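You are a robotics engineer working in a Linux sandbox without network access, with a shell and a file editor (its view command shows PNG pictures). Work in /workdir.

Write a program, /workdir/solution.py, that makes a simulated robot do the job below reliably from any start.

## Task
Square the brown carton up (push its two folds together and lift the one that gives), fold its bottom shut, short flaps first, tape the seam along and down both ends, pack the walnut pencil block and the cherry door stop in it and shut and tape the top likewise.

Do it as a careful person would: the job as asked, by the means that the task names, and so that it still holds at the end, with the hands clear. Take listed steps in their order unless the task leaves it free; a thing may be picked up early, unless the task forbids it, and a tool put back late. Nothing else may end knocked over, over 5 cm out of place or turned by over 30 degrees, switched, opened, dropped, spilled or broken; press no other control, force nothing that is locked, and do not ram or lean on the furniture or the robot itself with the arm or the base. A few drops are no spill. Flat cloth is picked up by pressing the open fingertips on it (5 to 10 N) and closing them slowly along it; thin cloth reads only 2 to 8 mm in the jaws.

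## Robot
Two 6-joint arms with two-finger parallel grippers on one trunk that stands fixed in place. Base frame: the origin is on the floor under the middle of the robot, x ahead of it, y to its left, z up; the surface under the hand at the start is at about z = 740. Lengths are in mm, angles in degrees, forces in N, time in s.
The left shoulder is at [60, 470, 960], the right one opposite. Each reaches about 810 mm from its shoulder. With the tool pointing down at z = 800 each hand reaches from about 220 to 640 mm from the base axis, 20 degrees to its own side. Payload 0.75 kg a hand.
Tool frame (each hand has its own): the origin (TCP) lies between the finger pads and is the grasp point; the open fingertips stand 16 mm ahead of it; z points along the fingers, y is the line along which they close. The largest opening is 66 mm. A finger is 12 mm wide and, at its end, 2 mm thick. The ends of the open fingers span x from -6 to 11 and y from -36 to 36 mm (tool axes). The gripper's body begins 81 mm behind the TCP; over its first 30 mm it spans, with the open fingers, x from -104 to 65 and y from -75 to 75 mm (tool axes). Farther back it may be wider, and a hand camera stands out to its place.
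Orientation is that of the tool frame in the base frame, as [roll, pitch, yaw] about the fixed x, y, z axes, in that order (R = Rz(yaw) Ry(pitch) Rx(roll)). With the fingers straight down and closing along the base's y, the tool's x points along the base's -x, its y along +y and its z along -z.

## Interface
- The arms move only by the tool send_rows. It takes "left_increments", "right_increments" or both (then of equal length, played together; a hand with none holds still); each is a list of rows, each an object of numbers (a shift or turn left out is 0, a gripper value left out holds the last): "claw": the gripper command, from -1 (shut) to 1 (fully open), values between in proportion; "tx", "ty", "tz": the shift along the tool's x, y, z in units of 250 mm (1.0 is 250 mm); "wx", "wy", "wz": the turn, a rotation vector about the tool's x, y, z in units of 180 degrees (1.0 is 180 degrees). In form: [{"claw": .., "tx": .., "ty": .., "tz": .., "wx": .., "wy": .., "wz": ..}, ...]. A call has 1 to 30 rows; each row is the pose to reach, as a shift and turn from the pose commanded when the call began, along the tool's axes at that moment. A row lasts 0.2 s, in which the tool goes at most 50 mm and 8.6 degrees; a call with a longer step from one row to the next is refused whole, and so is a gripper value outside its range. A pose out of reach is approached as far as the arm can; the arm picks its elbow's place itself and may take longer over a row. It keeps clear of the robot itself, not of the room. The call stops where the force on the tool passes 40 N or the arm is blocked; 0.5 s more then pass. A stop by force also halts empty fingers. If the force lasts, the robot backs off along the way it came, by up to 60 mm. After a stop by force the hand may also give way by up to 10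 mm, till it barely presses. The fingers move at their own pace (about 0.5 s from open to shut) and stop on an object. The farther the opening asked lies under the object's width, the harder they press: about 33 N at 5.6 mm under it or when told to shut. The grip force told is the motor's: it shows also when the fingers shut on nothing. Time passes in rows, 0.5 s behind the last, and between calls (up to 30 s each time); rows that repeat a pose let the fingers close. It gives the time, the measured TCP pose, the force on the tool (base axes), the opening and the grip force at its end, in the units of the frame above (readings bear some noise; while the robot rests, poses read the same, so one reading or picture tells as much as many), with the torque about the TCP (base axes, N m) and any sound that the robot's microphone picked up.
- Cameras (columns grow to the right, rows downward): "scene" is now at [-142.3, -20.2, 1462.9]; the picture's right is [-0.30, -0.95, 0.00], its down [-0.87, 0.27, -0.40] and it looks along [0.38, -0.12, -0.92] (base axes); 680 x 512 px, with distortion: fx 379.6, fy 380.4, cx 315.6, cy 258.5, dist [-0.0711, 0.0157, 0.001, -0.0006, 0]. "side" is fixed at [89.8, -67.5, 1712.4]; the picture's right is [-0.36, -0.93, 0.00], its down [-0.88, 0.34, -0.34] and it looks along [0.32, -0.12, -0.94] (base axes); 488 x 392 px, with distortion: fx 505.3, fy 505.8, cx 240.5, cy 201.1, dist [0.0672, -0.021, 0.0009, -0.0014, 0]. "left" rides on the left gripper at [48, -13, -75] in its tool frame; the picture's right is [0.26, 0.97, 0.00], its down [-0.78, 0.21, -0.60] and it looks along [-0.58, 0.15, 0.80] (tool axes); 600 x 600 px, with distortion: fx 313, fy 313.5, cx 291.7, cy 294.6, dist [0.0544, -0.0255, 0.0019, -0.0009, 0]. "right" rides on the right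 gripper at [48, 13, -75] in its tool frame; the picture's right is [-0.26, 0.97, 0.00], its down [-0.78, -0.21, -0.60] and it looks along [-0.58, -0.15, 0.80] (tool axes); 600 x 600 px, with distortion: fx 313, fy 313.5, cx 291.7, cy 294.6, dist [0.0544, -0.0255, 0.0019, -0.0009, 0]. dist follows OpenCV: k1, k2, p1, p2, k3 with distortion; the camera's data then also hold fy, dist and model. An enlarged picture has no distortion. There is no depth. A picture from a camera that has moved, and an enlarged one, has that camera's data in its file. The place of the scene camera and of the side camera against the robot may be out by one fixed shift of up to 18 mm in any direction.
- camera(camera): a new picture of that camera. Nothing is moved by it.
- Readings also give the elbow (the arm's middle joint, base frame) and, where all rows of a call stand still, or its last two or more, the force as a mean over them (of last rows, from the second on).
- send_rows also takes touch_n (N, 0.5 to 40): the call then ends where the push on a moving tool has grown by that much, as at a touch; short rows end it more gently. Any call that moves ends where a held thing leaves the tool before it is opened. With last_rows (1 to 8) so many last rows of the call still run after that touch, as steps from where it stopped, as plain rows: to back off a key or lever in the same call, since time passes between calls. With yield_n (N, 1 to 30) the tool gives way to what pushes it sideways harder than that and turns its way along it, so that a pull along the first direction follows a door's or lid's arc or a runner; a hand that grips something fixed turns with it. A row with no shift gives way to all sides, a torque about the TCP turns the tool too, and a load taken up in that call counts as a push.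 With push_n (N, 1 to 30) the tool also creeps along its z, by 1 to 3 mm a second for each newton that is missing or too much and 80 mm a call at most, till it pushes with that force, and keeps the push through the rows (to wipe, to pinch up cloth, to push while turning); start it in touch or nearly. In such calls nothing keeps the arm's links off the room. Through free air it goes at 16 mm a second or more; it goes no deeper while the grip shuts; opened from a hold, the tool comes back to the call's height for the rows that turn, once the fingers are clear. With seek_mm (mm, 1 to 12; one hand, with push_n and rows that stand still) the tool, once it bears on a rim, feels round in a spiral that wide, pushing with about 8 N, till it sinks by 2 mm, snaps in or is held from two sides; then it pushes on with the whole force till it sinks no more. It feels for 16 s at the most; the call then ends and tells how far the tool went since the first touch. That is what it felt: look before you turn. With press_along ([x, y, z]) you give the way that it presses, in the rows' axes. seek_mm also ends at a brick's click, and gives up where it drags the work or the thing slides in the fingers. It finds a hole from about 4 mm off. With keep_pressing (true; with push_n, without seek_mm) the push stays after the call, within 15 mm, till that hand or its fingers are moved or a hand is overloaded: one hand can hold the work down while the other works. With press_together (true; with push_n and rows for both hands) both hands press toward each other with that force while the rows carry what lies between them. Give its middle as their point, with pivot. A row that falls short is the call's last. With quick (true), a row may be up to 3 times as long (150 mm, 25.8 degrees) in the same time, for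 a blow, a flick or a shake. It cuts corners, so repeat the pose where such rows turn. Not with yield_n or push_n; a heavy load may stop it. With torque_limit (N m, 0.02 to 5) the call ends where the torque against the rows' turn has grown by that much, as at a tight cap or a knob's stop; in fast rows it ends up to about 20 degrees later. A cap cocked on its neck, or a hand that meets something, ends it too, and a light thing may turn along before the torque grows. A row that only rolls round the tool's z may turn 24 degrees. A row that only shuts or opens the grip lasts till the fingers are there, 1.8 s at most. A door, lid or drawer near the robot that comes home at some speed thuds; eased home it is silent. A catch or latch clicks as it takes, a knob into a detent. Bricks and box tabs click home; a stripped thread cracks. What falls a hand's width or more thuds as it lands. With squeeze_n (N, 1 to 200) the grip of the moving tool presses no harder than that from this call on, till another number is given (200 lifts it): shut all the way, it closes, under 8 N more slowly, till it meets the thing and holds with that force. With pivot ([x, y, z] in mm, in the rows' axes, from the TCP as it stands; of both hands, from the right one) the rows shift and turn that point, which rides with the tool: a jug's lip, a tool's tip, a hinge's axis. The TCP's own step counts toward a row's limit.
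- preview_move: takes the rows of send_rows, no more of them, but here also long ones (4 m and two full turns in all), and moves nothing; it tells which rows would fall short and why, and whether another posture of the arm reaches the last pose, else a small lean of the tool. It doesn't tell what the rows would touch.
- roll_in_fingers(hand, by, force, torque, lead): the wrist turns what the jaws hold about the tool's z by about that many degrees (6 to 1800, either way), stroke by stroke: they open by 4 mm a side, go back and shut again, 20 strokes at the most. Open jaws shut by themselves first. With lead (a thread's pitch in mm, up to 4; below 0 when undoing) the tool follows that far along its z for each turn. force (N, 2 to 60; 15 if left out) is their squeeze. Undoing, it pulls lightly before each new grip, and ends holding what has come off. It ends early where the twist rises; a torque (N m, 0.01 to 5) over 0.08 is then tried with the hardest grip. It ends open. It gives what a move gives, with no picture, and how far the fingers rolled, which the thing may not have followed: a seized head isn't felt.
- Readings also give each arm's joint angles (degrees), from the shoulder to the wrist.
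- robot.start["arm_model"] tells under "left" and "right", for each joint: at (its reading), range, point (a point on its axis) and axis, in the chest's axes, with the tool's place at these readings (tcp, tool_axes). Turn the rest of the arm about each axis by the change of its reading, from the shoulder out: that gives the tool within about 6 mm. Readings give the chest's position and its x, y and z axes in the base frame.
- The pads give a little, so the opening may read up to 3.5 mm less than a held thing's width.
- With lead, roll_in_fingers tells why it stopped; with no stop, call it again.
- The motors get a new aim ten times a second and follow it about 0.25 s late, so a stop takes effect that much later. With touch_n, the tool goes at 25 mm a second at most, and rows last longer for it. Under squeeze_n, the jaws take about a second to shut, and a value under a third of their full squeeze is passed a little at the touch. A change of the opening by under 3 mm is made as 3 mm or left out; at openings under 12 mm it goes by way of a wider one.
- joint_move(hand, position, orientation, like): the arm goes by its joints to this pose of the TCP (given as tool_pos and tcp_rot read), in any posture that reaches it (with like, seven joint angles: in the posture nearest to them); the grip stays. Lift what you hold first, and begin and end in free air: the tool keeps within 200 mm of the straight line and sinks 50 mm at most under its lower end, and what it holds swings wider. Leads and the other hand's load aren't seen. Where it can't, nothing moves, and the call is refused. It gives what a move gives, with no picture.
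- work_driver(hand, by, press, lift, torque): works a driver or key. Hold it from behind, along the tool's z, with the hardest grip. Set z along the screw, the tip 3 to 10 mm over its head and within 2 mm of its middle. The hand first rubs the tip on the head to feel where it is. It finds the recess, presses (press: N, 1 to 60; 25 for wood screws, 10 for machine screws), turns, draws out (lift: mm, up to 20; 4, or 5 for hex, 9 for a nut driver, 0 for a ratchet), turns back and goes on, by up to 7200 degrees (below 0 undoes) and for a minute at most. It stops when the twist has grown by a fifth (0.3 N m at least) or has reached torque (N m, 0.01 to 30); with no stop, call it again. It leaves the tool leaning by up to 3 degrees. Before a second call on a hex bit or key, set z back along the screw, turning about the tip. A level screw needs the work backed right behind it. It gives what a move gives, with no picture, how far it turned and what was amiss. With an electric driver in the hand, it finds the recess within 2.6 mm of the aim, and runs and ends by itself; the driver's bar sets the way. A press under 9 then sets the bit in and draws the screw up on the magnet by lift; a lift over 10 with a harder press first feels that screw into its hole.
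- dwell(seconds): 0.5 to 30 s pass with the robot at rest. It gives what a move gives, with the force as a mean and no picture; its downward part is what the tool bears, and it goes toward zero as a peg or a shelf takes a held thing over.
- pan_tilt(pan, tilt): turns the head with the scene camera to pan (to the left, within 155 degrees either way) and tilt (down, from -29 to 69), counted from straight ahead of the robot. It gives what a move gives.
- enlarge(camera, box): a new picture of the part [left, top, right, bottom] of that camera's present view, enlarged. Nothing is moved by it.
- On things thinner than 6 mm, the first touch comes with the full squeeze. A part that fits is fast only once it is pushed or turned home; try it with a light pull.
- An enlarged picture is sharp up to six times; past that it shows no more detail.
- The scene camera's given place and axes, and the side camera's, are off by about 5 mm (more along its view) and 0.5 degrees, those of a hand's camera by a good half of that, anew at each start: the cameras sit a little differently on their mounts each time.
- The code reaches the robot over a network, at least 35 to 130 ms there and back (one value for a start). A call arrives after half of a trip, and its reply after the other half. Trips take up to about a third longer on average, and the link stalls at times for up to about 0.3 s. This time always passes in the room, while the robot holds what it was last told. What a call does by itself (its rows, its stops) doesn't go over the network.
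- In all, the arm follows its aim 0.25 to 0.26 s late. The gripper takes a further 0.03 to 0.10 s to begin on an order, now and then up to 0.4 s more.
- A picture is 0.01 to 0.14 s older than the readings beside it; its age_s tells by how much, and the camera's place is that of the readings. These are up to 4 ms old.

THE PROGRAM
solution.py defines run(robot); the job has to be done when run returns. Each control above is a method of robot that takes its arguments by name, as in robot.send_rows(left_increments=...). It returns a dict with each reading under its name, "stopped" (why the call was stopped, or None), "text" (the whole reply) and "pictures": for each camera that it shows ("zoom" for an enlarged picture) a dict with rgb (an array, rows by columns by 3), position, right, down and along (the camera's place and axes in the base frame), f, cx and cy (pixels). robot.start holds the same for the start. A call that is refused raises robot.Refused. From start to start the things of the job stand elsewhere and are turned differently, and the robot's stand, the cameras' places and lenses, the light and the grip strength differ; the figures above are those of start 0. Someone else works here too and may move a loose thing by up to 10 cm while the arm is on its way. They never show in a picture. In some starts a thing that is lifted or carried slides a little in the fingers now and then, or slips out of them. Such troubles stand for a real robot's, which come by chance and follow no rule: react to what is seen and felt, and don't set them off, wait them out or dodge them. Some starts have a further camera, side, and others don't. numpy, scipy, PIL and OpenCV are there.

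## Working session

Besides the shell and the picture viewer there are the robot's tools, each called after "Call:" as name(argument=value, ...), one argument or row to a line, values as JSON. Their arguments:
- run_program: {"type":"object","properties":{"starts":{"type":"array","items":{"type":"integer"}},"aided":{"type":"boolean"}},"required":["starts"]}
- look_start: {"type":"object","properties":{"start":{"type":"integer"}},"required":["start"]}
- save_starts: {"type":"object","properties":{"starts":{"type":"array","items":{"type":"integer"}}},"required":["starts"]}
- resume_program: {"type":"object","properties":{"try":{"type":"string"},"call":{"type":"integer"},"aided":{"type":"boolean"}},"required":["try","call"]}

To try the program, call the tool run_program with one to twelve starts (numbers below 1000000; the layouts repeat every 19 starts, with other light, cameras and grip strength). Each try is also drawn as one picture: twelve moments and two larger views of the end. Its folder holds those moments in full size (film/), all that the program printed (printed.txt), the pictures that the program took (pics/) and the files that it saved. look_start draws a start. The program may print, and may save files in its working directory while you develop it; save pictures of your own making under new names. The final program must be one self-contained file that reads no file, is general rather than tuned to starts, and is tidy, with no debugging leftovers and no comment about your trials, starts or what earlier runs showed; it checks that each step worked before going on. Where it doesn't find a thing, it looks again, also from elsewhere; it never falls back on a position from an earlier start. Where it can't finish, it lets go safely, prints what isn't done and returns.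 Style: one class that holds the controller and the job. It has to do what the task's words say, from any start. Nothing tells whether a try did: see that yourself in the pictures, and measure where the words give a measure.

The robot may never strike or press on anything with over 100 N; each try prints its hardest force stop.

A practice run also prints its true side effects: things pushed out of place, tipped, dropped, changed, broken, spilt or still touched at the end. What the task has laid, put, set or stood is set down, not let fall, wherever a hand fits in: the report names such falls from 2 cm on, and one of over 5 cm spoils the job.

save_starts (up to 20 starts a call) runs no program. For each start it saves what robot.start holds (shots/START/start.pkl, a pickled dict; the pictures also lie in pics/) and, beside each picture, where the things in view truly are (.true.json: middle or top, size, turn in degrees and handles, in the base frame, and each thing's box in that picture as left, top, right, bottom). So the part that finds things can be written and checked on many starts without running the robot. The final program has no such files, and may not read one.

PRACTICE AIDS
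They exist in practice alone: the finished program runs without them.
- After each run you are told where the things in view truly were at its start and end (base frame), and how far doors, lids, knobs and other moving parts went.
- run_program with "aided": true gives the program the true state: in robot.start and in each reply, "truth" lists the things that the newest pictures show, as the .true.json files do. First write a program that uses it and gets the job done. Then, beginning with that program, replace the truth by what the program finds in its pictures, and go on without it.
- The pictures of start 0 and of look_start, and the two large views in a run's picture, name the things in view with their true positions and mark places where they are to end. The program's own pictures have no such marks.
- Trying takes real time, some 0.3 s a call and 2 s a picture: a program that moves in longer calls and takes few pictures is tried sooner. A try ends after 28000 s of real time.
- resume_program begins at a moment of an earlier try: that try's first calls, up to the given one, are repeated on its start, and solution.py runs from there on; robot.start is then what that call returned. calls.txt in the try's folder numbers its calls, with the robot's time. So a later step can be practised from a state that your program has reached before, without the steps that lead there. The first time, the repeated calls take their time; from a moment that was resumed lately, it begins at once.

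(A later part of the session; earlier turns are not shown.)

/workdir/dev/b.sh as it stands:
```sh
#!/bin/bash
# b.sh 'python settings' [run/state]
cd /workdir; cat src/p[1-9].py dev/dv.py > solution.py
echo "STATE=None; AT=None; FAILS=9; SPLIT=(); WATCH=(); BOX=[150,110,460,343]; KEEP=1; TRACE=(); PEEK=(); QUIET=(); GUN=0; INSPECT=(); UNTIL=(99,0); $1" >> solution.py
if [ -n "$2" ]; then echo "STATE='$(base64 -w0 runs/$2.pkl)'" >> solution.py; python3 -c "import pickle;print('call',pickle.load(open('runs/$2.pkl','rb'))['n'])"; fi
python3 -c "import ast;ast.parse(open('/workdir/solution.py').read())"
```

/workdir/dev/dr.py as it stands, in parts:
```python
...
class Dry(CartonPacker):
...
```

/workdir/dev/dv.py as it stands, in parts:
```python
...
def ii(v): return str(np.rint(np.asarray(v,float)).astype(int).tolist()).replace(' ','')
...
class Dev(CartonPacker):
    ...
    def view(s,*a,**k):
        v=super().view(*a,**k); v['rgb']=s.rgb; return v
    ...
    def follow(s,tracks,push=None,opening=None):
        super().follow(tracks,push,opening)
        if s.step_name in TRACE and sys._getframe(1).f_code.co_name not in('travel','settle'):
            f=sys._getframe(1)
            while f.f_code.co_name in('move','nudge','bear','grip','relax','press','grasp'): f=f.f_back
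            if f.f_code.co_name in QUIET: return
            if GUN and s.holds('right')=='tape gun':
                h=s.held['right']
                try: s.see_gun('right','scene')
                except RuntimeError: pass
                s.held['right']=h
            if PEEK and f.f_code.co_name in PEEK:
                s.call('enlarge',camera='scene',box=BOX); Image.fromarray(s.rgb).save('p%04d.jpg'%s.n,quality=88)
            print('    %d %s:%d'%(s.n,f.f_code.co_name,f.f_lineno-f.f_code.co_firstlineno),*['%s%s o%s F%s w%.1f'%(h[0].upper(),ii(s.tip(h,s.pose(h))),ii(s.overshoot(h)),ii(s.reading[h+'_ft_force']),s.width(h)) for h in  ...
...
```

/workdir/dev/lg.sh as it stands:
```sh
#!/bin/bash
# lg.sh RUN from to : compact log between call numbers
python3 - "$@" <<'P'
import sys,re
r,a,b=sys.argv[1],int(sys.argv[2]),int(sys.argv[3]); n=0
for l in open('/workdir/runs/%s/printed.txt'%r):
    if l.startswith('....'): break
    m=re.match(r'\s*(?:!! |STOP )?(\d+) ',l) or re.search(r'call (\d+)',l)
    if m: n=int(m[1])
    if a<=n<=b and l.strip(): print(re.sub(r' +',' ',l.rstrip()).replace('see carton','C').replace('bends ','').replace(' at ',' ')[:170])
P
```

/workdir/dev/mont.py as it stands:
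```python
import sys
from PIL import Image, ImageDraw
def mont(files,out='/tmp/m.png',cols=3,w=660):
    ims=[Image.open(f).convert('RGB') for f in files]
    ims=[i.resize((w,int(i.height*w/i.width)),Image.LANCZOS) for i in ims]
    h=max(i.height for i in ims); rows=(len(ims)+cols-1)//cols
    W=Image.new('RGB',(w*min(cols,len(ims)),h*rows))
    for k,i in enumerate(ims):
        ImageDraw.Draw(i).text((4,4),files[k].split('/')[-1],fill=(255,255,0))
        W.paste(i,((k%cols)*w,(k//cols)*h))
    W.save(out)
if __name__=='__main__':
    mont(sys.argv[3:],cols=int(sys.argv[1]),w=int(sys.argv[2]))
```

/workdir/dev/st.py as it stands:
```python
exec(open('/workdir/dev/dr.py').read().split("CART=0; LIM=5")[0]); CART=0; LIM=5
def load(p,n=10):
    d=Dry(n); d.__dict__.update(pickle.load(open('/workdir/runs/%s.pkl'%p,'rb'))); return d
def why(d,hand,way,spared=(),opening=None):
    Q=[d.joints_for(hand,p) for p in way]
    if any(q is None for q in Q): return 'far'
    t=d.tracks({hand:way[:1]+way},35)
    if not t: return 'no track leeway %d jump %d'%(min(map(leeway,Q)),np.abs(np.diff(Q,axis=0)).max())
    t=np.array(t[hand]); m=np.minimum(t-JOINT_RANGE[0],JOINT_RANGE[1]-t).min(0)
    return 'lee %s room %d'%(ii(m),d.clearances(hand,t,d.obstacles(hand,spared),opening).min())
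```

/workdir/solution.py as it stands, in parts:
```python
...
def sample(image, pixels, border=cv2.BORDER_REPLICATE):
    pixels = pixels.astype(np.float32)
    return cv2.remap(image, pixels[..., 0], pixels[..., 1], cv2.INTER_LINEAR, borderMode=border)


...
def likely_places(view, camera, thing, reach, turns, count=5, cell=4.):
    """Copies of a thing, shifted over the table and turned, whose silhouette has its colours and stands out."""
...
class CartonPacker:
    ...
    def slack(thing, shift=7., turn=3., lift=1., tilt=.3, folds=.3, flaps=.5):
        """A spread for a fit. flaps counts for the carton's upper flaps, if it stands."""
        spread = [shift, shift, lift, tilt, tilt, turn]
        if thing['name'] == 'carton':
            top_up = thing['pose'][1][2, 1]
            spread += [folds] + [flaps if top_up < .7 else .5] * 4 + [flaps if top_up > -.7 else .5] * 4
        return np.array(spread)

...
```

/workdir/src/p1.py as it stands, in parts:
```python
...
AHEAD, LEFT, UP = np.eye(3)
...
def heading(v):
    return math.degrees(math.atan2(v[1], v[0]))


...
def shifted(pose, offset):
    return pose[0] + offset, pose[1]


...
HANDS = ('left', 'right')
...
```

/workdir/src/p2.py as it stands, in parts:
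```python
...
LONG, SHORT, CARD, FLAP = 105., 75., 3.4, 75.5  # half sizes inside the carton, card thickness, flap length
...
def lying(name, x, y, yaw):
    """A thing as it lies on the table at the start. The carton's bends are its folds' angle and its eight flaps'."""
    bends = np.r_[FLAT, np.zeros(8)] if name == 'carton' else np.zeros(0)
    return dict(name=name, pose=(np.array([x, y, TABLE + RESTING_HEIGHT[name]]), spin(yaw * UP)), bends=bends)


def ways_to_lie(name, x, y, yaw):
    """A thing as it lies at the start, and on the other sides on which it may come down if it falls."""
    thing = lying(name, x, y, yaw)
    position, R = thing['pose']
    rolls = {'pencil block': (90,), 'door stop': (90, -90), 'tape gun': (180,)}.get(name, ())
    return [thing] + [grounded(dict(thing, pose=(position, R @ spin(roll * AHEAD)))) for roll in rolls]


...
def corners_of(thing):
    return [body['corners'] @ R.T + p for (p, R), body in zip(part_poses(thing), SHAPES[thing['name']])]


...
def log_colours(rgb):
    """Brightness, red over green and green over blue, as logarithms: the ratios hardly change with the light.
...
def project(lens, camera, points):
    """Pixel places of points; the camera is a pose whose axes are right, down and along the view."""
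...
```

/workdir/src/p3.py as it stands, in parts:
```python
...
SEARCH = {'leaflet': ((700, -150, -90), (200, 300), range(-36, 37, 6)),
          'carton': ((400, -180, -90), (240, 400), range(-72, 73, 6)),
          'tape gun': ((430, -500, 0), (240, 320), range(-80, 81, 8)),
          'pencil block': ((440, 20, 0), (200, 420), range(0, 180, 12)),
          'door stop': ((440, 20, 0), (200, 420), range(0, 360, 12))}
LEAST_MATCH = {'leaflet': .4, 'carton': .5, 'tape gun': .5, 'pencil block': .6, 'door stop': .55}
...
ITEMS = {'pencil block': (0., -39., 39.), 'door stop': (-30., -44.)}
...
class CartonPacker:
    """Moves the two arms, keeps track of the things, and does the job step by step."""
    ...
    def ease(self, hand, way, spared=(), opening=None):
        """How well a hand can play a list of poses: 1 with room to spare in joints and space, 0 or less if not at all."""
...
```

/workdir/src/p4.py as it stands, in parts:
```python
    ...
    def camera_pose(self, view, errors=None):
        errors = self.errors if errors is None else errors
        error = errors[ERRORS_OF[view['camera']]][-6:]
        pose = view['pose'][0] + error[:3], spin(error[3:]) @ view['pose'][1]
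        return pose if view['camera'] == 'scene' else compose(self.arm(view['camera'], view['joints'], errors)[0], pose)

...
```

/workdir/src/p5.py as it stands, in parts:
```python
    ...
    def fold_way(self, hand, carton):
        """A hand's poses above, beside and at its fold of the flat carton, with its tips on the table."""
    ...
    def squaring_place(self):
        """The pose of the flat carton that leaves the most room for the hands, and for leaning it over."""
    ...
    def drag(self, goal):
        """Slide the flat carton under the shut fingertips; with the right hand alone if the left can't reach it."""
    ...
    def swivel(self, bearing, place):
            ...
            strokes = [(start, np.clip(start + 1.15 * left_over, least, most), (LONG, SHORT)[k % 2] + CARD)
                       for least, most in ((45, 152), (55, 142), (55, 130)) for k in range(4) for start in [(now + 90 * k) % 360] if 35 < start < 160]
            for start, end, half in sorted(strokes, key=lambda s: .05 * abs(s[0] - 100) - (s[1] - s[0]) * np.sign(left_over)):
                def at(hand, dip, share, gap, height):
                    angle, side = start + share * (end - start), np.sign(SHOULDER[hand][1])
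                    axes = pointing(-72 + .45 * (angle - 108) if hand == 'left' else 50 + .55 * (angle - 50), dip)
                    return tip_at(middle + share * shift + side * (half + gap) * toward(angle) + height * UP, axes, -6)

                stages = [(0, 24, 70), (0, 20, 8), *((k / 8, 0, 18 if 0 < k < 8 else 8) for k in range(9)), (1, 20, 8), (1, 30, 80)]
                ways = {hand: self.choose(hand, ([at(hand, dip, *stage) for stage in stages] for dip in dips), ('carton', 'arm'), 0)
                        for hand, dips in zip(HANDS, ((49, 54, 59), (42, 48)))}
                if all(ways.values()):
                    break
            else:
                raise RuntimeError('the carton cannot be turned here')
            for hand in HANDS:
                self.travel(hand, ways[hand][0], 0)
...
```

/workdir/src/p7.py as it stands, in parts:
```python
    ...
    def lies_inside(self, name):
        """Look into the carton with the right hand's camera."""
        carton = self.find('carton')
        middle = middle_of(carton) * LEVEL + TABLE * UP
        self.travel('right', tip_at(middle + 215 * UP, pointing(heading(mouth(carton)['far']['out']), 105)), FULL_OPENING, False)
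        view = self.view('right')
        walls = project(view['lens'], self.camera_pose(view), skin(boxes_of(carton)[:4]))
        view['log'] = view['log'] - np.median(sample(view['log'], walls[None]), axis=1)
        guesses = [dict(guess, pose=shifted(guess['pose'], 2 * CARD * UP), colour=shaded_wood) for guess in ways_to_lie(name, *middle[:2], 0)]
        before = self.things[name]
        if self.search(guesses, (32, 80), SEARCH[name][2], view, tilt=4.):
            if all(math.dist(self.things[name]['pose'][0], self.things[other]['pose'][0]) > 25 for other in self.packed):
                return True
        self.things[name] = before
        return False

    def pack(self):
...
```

View /tmp/m.png

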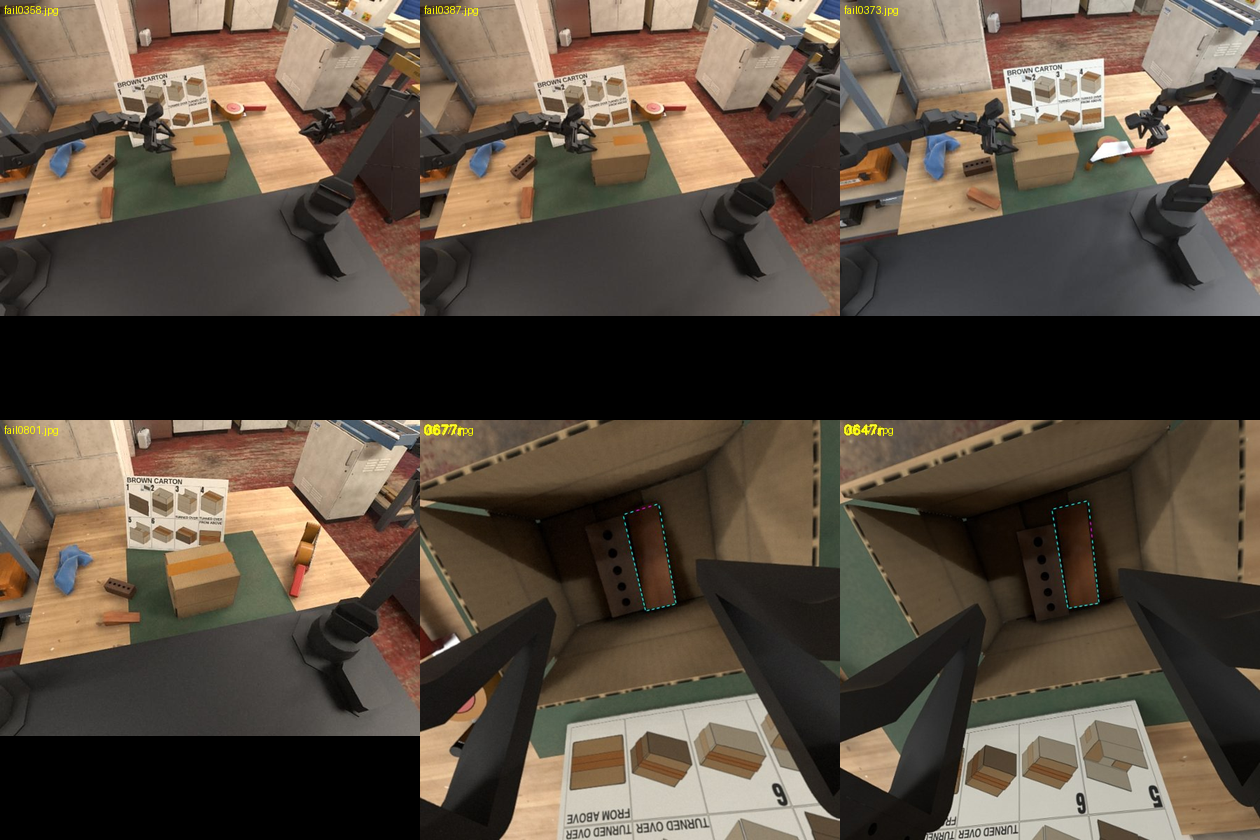

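```bash
cd /workdir; python3 - <<'E'
def sub(f,a,b,n=1):
    s=open(f).read(); assert s.count(a)==n,(f,a,s.count(a)); open(f,'w').write(s.replace(a,b))
sub('src/p7.py','''        guesses = [dict(guess, pose=shifted(guess['pose'], 2 * CARD * UP), colour=shaded_wood) for guess in ways_to_lie(name, *middle[:2], 0)]
        before = self.things[name]
        if self.search(guesses, (32, 80), SEARCH[name][2], view, tilt=4.):
            if all(math.dist(self.things[name]['pose'][0], self.things[other]['pose'][0]) > 25 for other in self.packed):
                return True
        self.things[name] = before
        return False
''','''        for other in self.packed:  # paint it out, or it may pass for this one
            pixels = project(view['lens'], self.camera_pose(view), np.vstack(corners_of(self.things[other])))
            hull = cv2.convexHull(np.rint(pixels).astype(np.int32))
            cv2.polylines(cv2.fillConvexPoly(view['log'], hull, (0, 0, 0)), [hull], True, (0, 0, 0), 5)
        guesses = [dict(guess, pose=shifted(guess['pose'], 2 * CARD * UP), colour=shaded_wood) for guess in ways_to_lie(name, *middle[:2], 0)]
        return self.search(guesses, (32, 80), SEARCH[name][2], view, tilt=4.)
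''')
E
cat > dev/it.py <<'E'
exec(open('/workdir/dev/st.py').read())
import os
for f in sorted(glob.glob('/workdir/runs/08[4-9]*/q*.pkl')+glob.glob('/workdir/runs/09*/q*.pkl')):
    q=pickle.load(open(f,'rb')); v=q['views'][0]
    if v['camera']!='right': continue
    r=f.split('/')[-2]; n=int(f[-8:-4]); first=[x for x in sorted(glob.glob('/workdir/runs/%s/q*.pkl'%r)) if pickle.load(open(x,'rb'))['views'][0]['camera']=='right'][0]==f
    for name in ITEMS:
        d=Dry(10); d.errors=q['errors']; d.things={k:{a:b for a,b in t.items() if a!='colour'} for k,t in q['things'].items()}
        own=q['guesses'][0]['name']; other=[k for k in ITEMS if k!=name][0]
        if name!=own and not first: continue
        d.packed={other} if (not first or name!=own) else set(); d.things[name]=lying(name,300,300,0)
        d.travel=lambda *a:None; d.view=lambda *a:dict(v,log=log_colours(v['rgb'])); ms=[]
        def search(*a,**k):
            L=dict(LEAST_MATCH); F=d.fitted
            def fitted(*b): x=F(*b); ms.append(x); return x
            d.fitted=fitted; return CartonPacker.search(d,*a,**k)
        d.search=search; ok=CartonPacker.lies_inside(d,name); b=max(ms,key=lambda x:x[1])
        print(r[-8:],n,name[:4],'present' if name==own else 'ABSENT',ok,'%.2f'%b[1],ii(b[0]['pose'][0]),end=' | ')
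    print()
E
python3 dev/it.py; dev/lg.sh 084_start110 552 628 | grep -v " C " | cut -c1-100 | head -30
```

```text
start110 552 penc ABSENT False 0.41 [352,-245,766] | start110 552 door present True 0.96 [397,-129,764] | 
start110 677 penc present True 0.83 [380,-173,765] | 
start110 686 penc present True 0.83 [399,-173,766] | 
start110 713 penc present True 0.84 [399,-173,766] | 
start112 550 penc ABSENT False 0.26 [407,-89,769] | start112 550 door present True 0.96 [403,-129,764] | 
start112 596 penc present True 0.86 [405,-173,766] | 
start113 706 penc ABSENT False 0.20 [364,-223,769] | start113 706 door present True 0.97 [398,-128,764] | 
start113 755 penc present True 0.62 [410,-205,770] | 
start115 597 penc ABSENT False 0.28 [354,-213,766] | start115 597 door present True 0.95 [402,-140,763] | 
start115 647 penc present True 0.81 [412,-185,764] | 
start115 656 penc present True 0.82 [413,-185,764] | 
start115 683 penc present True 0.78 [413,-185,764] | 
start127 660 penc ABSENT False 0.18 [360,-220,766] | start127 660 door present True 0.96 [394,-123,764] | 
start127 705 penc present True 0.90 [406,-168,766] | 
 552 search door stop 0.96 [397,-129,764] yaw 178 err [-1,-1,0] -2 tilt 0/9
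 556 see pencil block 0.89 [550,167,759] yaw 80 err [-3,-1,0] 0 tilt 0/0
 562 see pencil block 0.88 [550,167,759] yaw 80 err [-3,-1,0] 0 tilt 0/0
 577 see pencil block 0.93 [266,44,759] yaw 50 err [-3,0,0] 0 tilt 0/0
 580 see pencil block 0.91 [266,44,759] yaw 50 err [-3,0,0] 0 tilt 0/0
 592 see pencil block 0.93 [268,45,759] yaw 49 err [-3,0,0] 0 tilt 0/0
 596 see pencil block 0.91 [268,45,759] yaw 49 err [-3,0,0] 0 tilt 0/0
 608 see pencil block 0.93 [265,45,759] yaw 49 err [-3,0,0] 0 tilt 0/0
 613 see pencil block 0.90 [265,45,759] yaw 49 err [-3,0,0] 0 tilt 0/0
!! 628 12_0 the pencil block does not come within reach pack:1798 [89,?,?,?,90,?,?,0,0]
```

```bash
cd /workdir; dev/lg.sh 084_start111 0 175 | sed -e 's/ \[[-0-9,?]*\] true \[[-0-9,?]*\]//' | cut -c1-95 | grep -v -E "pencil|door|cal " | head -70
```

```text
== 0_0 survey call 0 t 0 cpu 0
 6 search leaflet FAIL
 9 search leaflet FAIL
 12 search leaflet FAIL
!! 15 0_0 the leaflet is not to be seen survey:1088 find:1031 [?,?,0,?,?,?,?,?,?]
== 0_0 survey call 19 t 46 cpu 2
 22 search leaflet FAIL
 25 search leaflet 0.94 [797,-283,877] yaw -94
 26 see leaflet 0.90 [806,-284,871] yaw -93
 27 search carton 0.85 [531,-395,747] yaw -91 err [12,17,1] [13,17,1]
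 28 C 0.72 [532,-399,746] yaw -91 err [13,13,-1] [14,13,0]
 29 search tape gun 0.66 [501,-658,767] yaw -2 err [12,15,-2] 0 tilt 0/0
 30 see tape gun 0.63 [502,-659,768] yaw -2 err [13,14,-1] 0 tilt 0/0
== 1_0 calibrate call 34 t 50 cpu 5
 35 C 0.73 [532,-399,746] yaw -91 err [13,13,-1] [14,13,0]
 44 C 0.72 [531,-396,747] yaw -91 err [11,16,1] [13,16,1]
!! 45 1_0 the carton is no longer where it was calibrate:1944 calibrate:1059 still_there:1043 [
== 1_0 calibrate call 47 t 79 cpu 6
 48 C 0.73 [532,-399,746] yaw -91 err [12,13,-1] [14,13,0]
 57 C 0.73 [532,-399,746] yaw -91 err [13,13,-1] [14,13,0]
 69 C 0.73 [531,-396,747] yaw -91 err [11,16,1] [13,16,1]
!! 70 1_0 the carton is no longer where it was calibrate:1944 calibrate:1059 still_there:1043 [
== 1_0 calibrate call 72 t 145 cpu 7
 73 C 0.73 [531,-396,747] yaw -91 err [11,16,1] [13,16,1]
 82 C 0.73 [532,-399,746] yaw -91 err [13,13,-1] [14,13,0]
!! 83 1_0 the carton is no longer where it was calibrate:1944 calibrate:1059 still_there:1043 [
== 1_0 calibrate call 85 t 170 cpu 8
 86 C 0.73 [531,-396,747] yaw -91 err [11,16,1] [13,16,1]
 95 C 0.72 [531,-398,747] yaw -91 err [12,14,0] [13,14,1]
 107 C 0.73 [530,-397,747] yaw -91 err [11,16,1] [13,15,1]
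 [522,-407,747] yaw -91 err [3,5,1] [3,5,1]
== 2_0 bring_near call 107 t 232 cpu 10
 108 see leaflet 0.93 [796,-290,871] yaw -92
 109 C 0.74 [522,-407,747] yaw -91 err [4,5,0] [4,5,1]
 110 see tape gun 0.61 [495,-670,768] yaw -1 err [6,3,-1] 0 tilt 0/0
 113 C 0.73 [522,-407,747] yaw -91 err [3,5,1] [4,5,1]
 117 C 0.73 [522,-407,747] yaw -91 err [3,5,1] [4,5,1]
 125 C 0.77 [385,-296,748] yaw -98 err [1,7,2]
 130 C 0.83 [385,-296,747] yaw -99 err [1,7,1] [2,6,1]
 140 C 0.77 [385,-295,748] yaw -98 err [1,7,2] [1,7,1]
 144 C 0.82 [385,-295,747] yaw -98 err [1,7,1] [1,6,1]
 154 C 0.77 [385,-294,748] yaw -98 err [2,7,2] [1,7,1]
 162 C 0.82 [385,-295,747] yaw -98 err [2,6,1] [1,6,1]
!! 172 2_0 the carton does not slide into place bring_near:1169 [2,0,0,0,0,0,0,0,?]
== 2_0 bring_near call 174 t 398 cpu 13
 175 see leaflet 0.93 [796,-290,872] yaw -92
```

```bash
cd /workdir; cat > /tmp/a.py <<'E'
exec(open('/workdir/dev/st.py').read())
d=load('084_start111/s_2_0b'); g=d.squaring_place(); c=d.things['carton']; print(ii(g[0]),ii(c['pose'][0]),heading(c['pose'][1][:,0]))
for h in HANDS:
    for cc in (c,dict(c,pose=g)):
        w=d.fold_way(h,cc); print(h,w and d.ease(h,w,('carton','table','arm'),0))
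F=d.follow; d.move0=d.move
def mv(*a,**k): print('move',[x for x in k if x in HANDS]); return d.move0(*a,**k)
d.move=mv; d.drag(g)
d=load('084_start124/s_4_0b'); c=d.things['carton']; print(ii(c['pose'][0]),heading(c['pose'][1][:,0]),ii(d.squaring_place()[0]))
for h in HANDS: print(h,d.fold_way(h,c) is None, why(d,h,d.fold_way(h,dict(c,pose=d.squaring_place())),('carton','table','arm'),0))
E
python3 /tmp/a.py; dev/lg.sh 084_start124 140 198 | cut -c1-110; dev/lg.sh 084_start113 340 480 | sed -e 's/ \[[-0-9,?]*\] true.*//' | awk '{printf "%s %s %s|",$1,$4,$6}'; python3 dev/mont.py 3 420 $(ls runs/084_start111/v0006s.jpg) runs/084_start124/fail0187.jpg runs/084_start113/fail0454.jpg
```

```text
[370,-205,743] [370,-205,743] -90.0
left 1.0
left 1.0
right 1.0
right 1.0
move ['left', 'right']
move ['left', 'right']
move ['left', 'right']
[391,-162,744] -92.44883540701399 [370,-160,743]
left False lee [112,23,63,123,9,131] room 11
right False lee [166,48,44,119,29,49] room 17
 142 C 0.81 [381,-232,747] yaw -93 [2,-1,0,-1,0,0,0,0,0] true [2,0,0,0,0,0,0,0,?] err [8,-1,1] [8,-1,1]
 155 C 0.58 [391,-234,752] yaw -93 [5,-1,1,0,0,0,-1,0,0] true [3,0,0,0,0,0,0,0,?] err [12,-1,-5] [17,-1,-19]
 167 C 0.82 [389,-236,761] yaw -94 [13,-1,0,0,0,0,-1,0,0] true [13,0,0,0,0,0,0,0,?] err [9,-1,-2] [8,-2,0]
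== 4_1 square call 174 t 387 cpu 14
 175 C 0.83 [388,-231,772] yaw -92 [22,-1,0,0,0,0,-1,0,0] true [22,0,0,0,0,0,0,0,?] err [9,-1,0] [8,-1,0]
 176 heard: thud
 186 C 0.11 FAIL [388,-225,772] yaw -95 [22,-1,0,0,0,0,-1,0,0] true [2,0,0,0,0,0,0,0,?] err [27,-12,26] [-7,-1
!! 187 4_1 the carton is no longer where it was square:1262 lean_over:1237 still_there:1043 [2,0,0,0,0,0,0,0,?
== 4_0 pop_open call 193 t 448 cpu 26
 194 C 0.41 FAIL [387,-236,747] yaw -86 [2,-1,0,0,0,0,-1,0,0] true [?,?,0,?,0,?,0,?,?] err [9,-22,1] [9,-22,2]
 195 search carton 0.89 [385,-212,750] yaw -86 [3,-1,1,0,0,0,-1,0,0] true [?,?,0,?,0,?,0,?,?] err [6,1,4] [7,1
 196 C 0.76 [386,-214,747] yaw -86 [2,-1,1,0,0,0,-1,0,0] true [?,?,0,?,0,?,0,?,?] err [7,-1,1] [8,-1,1]
!! 197 4_0 the folds are out of reach pop_open:1177 [?,?,0,?,0,?,0,?,?]
342 gun [412,-562,768]|== call t|343 [391,-154,866] -92|344 [391,-154,866] -92|348 [391,-154,866] -92|355 [370,-185,866] -31|361 [371,-185,866] -31|368 [362,-197,866] 55|375 [362,-197,866] 55|382 FAIL yaw|383 0.79 yaw|384 [341,-153,866] 95|389 [341,-153,866] 95|396 FAIL yaw|397 0.80 yaw|398 [342,-152,866] 93|403 [343,-152,866] 93|410 FAIL yaw|411 0.79 yaw|412 [343,-151,866] 93|417 [343,-151,866] 93|424 FAIL yaw|425 0.79 yaw|426 [344,-151,866] 93|432 [344,-151,866] 92|439 FAIL yaw|440 0.79 yaw|441 [345,-150,866] 92|447 [345,-150,866] 92|!! the does|== call t|459 FAIL yaw|460 0.79 yaw|461 [345,-150,866] 92|462 [345,-150,866] 92|465 [345,-150,866] 92|472 FAIL yaw|473 0.79 yaw|474 [346,-150,866] 92|
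```

View /tmp/m.png

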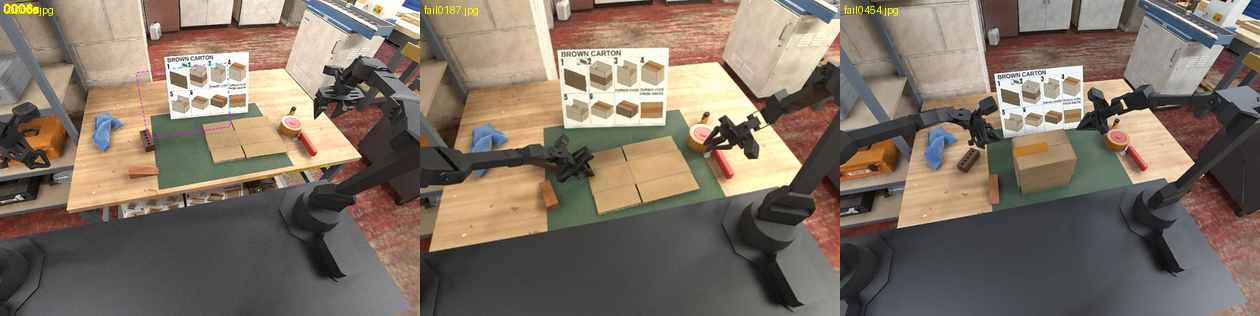

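```bash
cd /workdir; cat > /tmp/a.py <<'E'
exec(open('/workdir/dev/st.py').read())
d=load('084_start111/s_1_0')
for n in (6,22):
    q=pickle.load(open('/workdir/runs/084_start111/q%04d.pkl'%n,'rb')); v=q['views'][0]; v['log']=log_colours(v['rgb'])-d.overview['cast']
    place,reach,turns=SEARCH['leaflet']; cam=d.camera_pose(v); print(d.overview['cast'].round(2)*100, 100*sample(v['log'],project(v['lens'],cam,d.things['leaflet']['pose'][0]+np.array([[[0,-150,0],[-70,0,-120],[70,0,120.]]]))))
    for p in likely_places(v,cam,lying('leaflet',*place),reach,turns):
        th,m=d.fitted([v],p,d.slack(p,9.,5.,2.)); print(ii(p['pose'][0]),round(heading(p['pose'][1][:,0])),'->',ii(th['pose'][0]),round(heading(th['pose'][1][:,0])),'%.2f'%m)
E
python3 /tmp/a.py; python3 - <<'E'
def sub(f,a,b,n=1):
    s=open(f).read(); assert s.count(a)==n,(f,a,s.count(a)); open(f,'w').write(s.replace(a,b))
sub('/workdir/src/p5.py',"18 if 0 < k < 8 else 8","30 if 1 < k < 7 else 8")
E
dev/b.sh "FAILS=0; TRACE=('square',); PEEK=('lean_over','travel'); UNTIL=(5,0)" 084_start124/s_4_1; sed -i "s/sys._getframe(1).f_code.co_name not in('travel','settle')/sys._getframe(1).f_code.co_name not in('settle',)+(() if 'travel' in PEEK else ('travel',))/" dev/dv.py solution.py
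```

```text
[ 7.  0. -2.] [[[547.1  -0.    2.9]
  [538.1   1.    7.3]
  [497.8   0.3   3.7]]]
[896,-338,872] -96 -> [896,-330,871] -92 0.22
[736,-254,872] -120 -> [736,-255,872] -119 0.29
[760,-270,872] -108 -> [766,-271,872] -108 0.35
[900,-270,872] -96 -> [892,-287,871] -93 0.23
[900,-382,872] -78 -> [914,-380,873] -72 0.23
[ 7.  0. -2.] [[[547.1   0.3   2.9]
  [538.2   0.9   6.8]
  [497.8   1.3   3.3]]]
[896,-338,872] -96 -> [897,-331,871] -91 0.22
[736,-254,872] -120 -> [736,-255,872] -119 0.29
[716,-238,872] -126 -> [727,-239,873] -124 0.29
[772,-270,872] -102 -> [797,-283,877] -95 0.93
[900,-270,872] -96 -> [896,-287,872] -94 0.23
call 174
```

Call:
resume_program(
  try="084_start124",
  call=174,
  aided=true,
)

```text
start 124: the program ran to its end; ended at 426 s after 14 calls; force stops 0; side effects: order left is still touched; picture: runs/087_start124/film.png
truly, at the start (base frame, mm): brown carton middle [396.0, -148.0, 742.0], turned -96.0 degrees; walnut pencil block middle [483.0, 112.0, 759.0], turned 60.0 degrees; brown carton inside top [351.0, -143.0, 818.0], turned -96.0 degrees; cherry door stop middle [347.0, 109.0, 757.0], turned 14.0 degrees; brown carton left wall middle [399.0, -118.0, 748.0], turned to 2.0 degrees (shut 90.0, open 0.0); brown carton front bottom flap middle [307.0, -139.0, 742.0], turned to 0.0 degrees (shut 90.0, open 0.0); brown carton back wall middle [381.0, -297.0, 751.0], turned to 178.0 degrees (shut 90.0, open 0.0); brown carton left bottom flap middle [314.0, -109.0, 748.0], turned to 0.0 degrees (shut 90.0, open 0.0); brown carton back bottom flap middle [293.0, -288.0, 751.0], turned to 0.0 degrees (shut 90.0, open 0.0); brown carton front top flap middle [484.0, -156.0, 742.0], turned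 to 0.0 degrees (shut 90.0, open 0.0); brown carton left top flap middle [483.0, -126.0, 748.0], turned to 0.0 degrees (shut 90.0, open 0.0); brown carton back top flap middle [469.0, -306.0, 751.0], turned to 0.0 degrees (shut 90.0, open 0.0); red tape gun middle [428.0, -499.0, 769.0], turned -1.0 degrees; carton leaflet middle [714.0, -190.0, 873.0], turned -99.0 degrees
truly, at the end (base frame, mm): brown carton middle [375.0, -137.0, 742.0], turned -86.0 degrees; walnut pencil block middle [483.0, 112.0, 759.0], turned 60.0 degrees; brown carton inside top [330.0, -140.0, 818.0], turned -86.0 degrees; cherry door stop middle [347.0, 109.0, 757.0], turned 14.0 degrees; brown carton left wall middle [373.0, -107.0, 748.0], turned to 2.0 degrees (shut 90.0, open 0.0); brown carton left top flap middle [457.0, -102.0, 748.0], turned to 0.3 degrees (shut 90.0, open 0.0); brown carton front top flap middle [463.0, -132.0, 742.0], turned to 0.0 degrees (shut 90.0, open 0.0); brown carton left bottom flap middle [288.0, -113.0, 748.0], turned to 0.3 degrees (shut 90.0, open 0.0); red tape gun middle [428.0, -499.0, 769.0], turned -1.0 degrees; brown carton front bottom flap middle [286.0, -143.0, 742.0], turned to 0.0 degrees (shut 90.0, open 0.0); brown carton right wall middle [386.0, -317.0, 744.0], turned to 2.0 degrees (shut 90.0, open 0.0); brown carton right bottom flap middle [301.0, -322.0, 744.0], turned to -0.0 degrees (shut 90.0, open 0.0); brown carton back wall middle [384.0, -287.0, 751.0], turned to 178.0 degrees (shut 90.0, open 0.0); brown carton back bottom flap middle [295.0, -293.0, 751.0], turned to 0.0 degrees (shut 90.0, open 0.0); brown carton right top flap middle [471.0, -312.0, 744.0], turned to -0.0 degrees (shut 90.0, open 0.0); brown carton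 back top flap middle [473.0, -281.0, 751.0], turned to 0.0 degrees (shut 90.0, open 0.0)
truly, parts that move: brown carton left wall turns from 90 (shut) to 0 (open) degrees: 2 at the start, 2 to 65.1 on the way, 2 at the end; brown carton front bottom flap turns from 90 (shut) to 0 (open) degrees: 0 at the start, 0 to 0.1 on the way, 0 at the end; brown carton back wall turns from 90 (shut) to 0 (open) degrees: 178 at the start, 114.9 to 178 on the way, 178 at the end; brown carton left bottom flap turns from 90 (shut) to 0 (open) degrees: 0 at the start, 0 to 0.3 on the way, 0.3 at the end; brown carton back bottom flap turns from 90 (shut) to 0 (open) degrees: 0 at the start, 0 to 0 on the way, 0 at the end; brown carton front top flap turns from 90 (shut) to 0 (open) degrees: 0 at the start, 0 to 0.1 on the way, 0 at the end; brown carton left top flap turns from 90 (shut) to 0 (open) degrees: 0 at the start, 0 to 0.3 on the way, 0.3 at the end; brown carton back top flap turns from 90 (shut) to 0 (open) degrees: 0 at the start, 0 to 0 on the way, 0 at the end
== 4_1 square call 174 t 387 cpu 1
  175 see carton 0.83 at [388,-231,772] yaw -92 bends [22,-1,0,0,0,0,-1,0,0] true [22,0,0,0,0,0,0,0,?] err [9,-1,0] [8,-1,0]
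    176 heard: thud
    178 travel:14 L[401,-45,779] o[3,-3,4] F[0,0,1] w0.0 [20,0,0,0,0,0,0,0,?]
    181 lean_over:21 L[402,-55,749] o[3,-1,5] F[-4,6,6] w0.0 [2,0,0,0,0,0,0,0,?]
    184 travel:14 R[378,-435,840] o[2,3,1] F[-2,1,2] w23.9 [2,0,0,0,?,0,0,0,?]
  187 see carton 0.18 FAIL at [386,-213,772] yaw -90 bends [22,-1,0,0,0,0,-1,0,0] true [2,0,0,0,?,0,0,0,?] err [2,4,51] [14,-1,26]
!! 188 4_1 the carton is no longer where it was square:1262 lean_over:1237 still_there:1043 [2,0,0,0,?,0,0,0,?]



............................................................................................................................................................................................................................................................................................................................................................................................................................................................................................................................................................................................................................................................................................................................................................................................................................................................................................................................................................................................................................................................................................................................................................................................................................................................................................................................................................................................................................................................................................................................................................
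!! 188 4_1 the carton is no longer where it was square:1262 lean_over:1237 still_there:1043 [2,0,0,0,?,0,0,0,?]
== end at (4, 0) call 188 t 426
```

```bash
cd /workdir; ls; wc -l src/*.py; ls runs 2>/dev/null | tail -5; cat dev/b.sh
```

```text
dev
pics
runs
shots
solution.py
src
start0
   219 src/p1.py
   369 src/p2.py
   323 src/p3.py
   168 src/p4.py
   309 src/p5.py
   279 src/p6.py
   143 src/p7.py
    68 src/p9.py
  1878 total
084_start124
084_start127
085_start114
086_start114
087_start124
#!/bin/bash
# b.sh 'python settings' [run/state]
cd /workdir; cat src/p[1-9].py dev/dv.py > solution.py
echo "STATE=None; AT=None; FAILS=9; SPLIT=(); WATCH=(); BOX=[150,110,460,343]; KEEP=1; TRACE=(); PEEK=(); QUIET=(); GUN=0; INSPECT=(); UNTIL=(99,0); $1" >> solution.py
if [ -n "$2" ]; then echo "STATE='$(base64 -w0 runs/$2.pkl)'" >> solution.py; python3 -c "import pickle;print('call',pickle.load(open('runs/$2.pkl','rb'))['n'])"; fi
python3 -c "import ast;ast.parse(open('/workdir/solution.py').read())"
```

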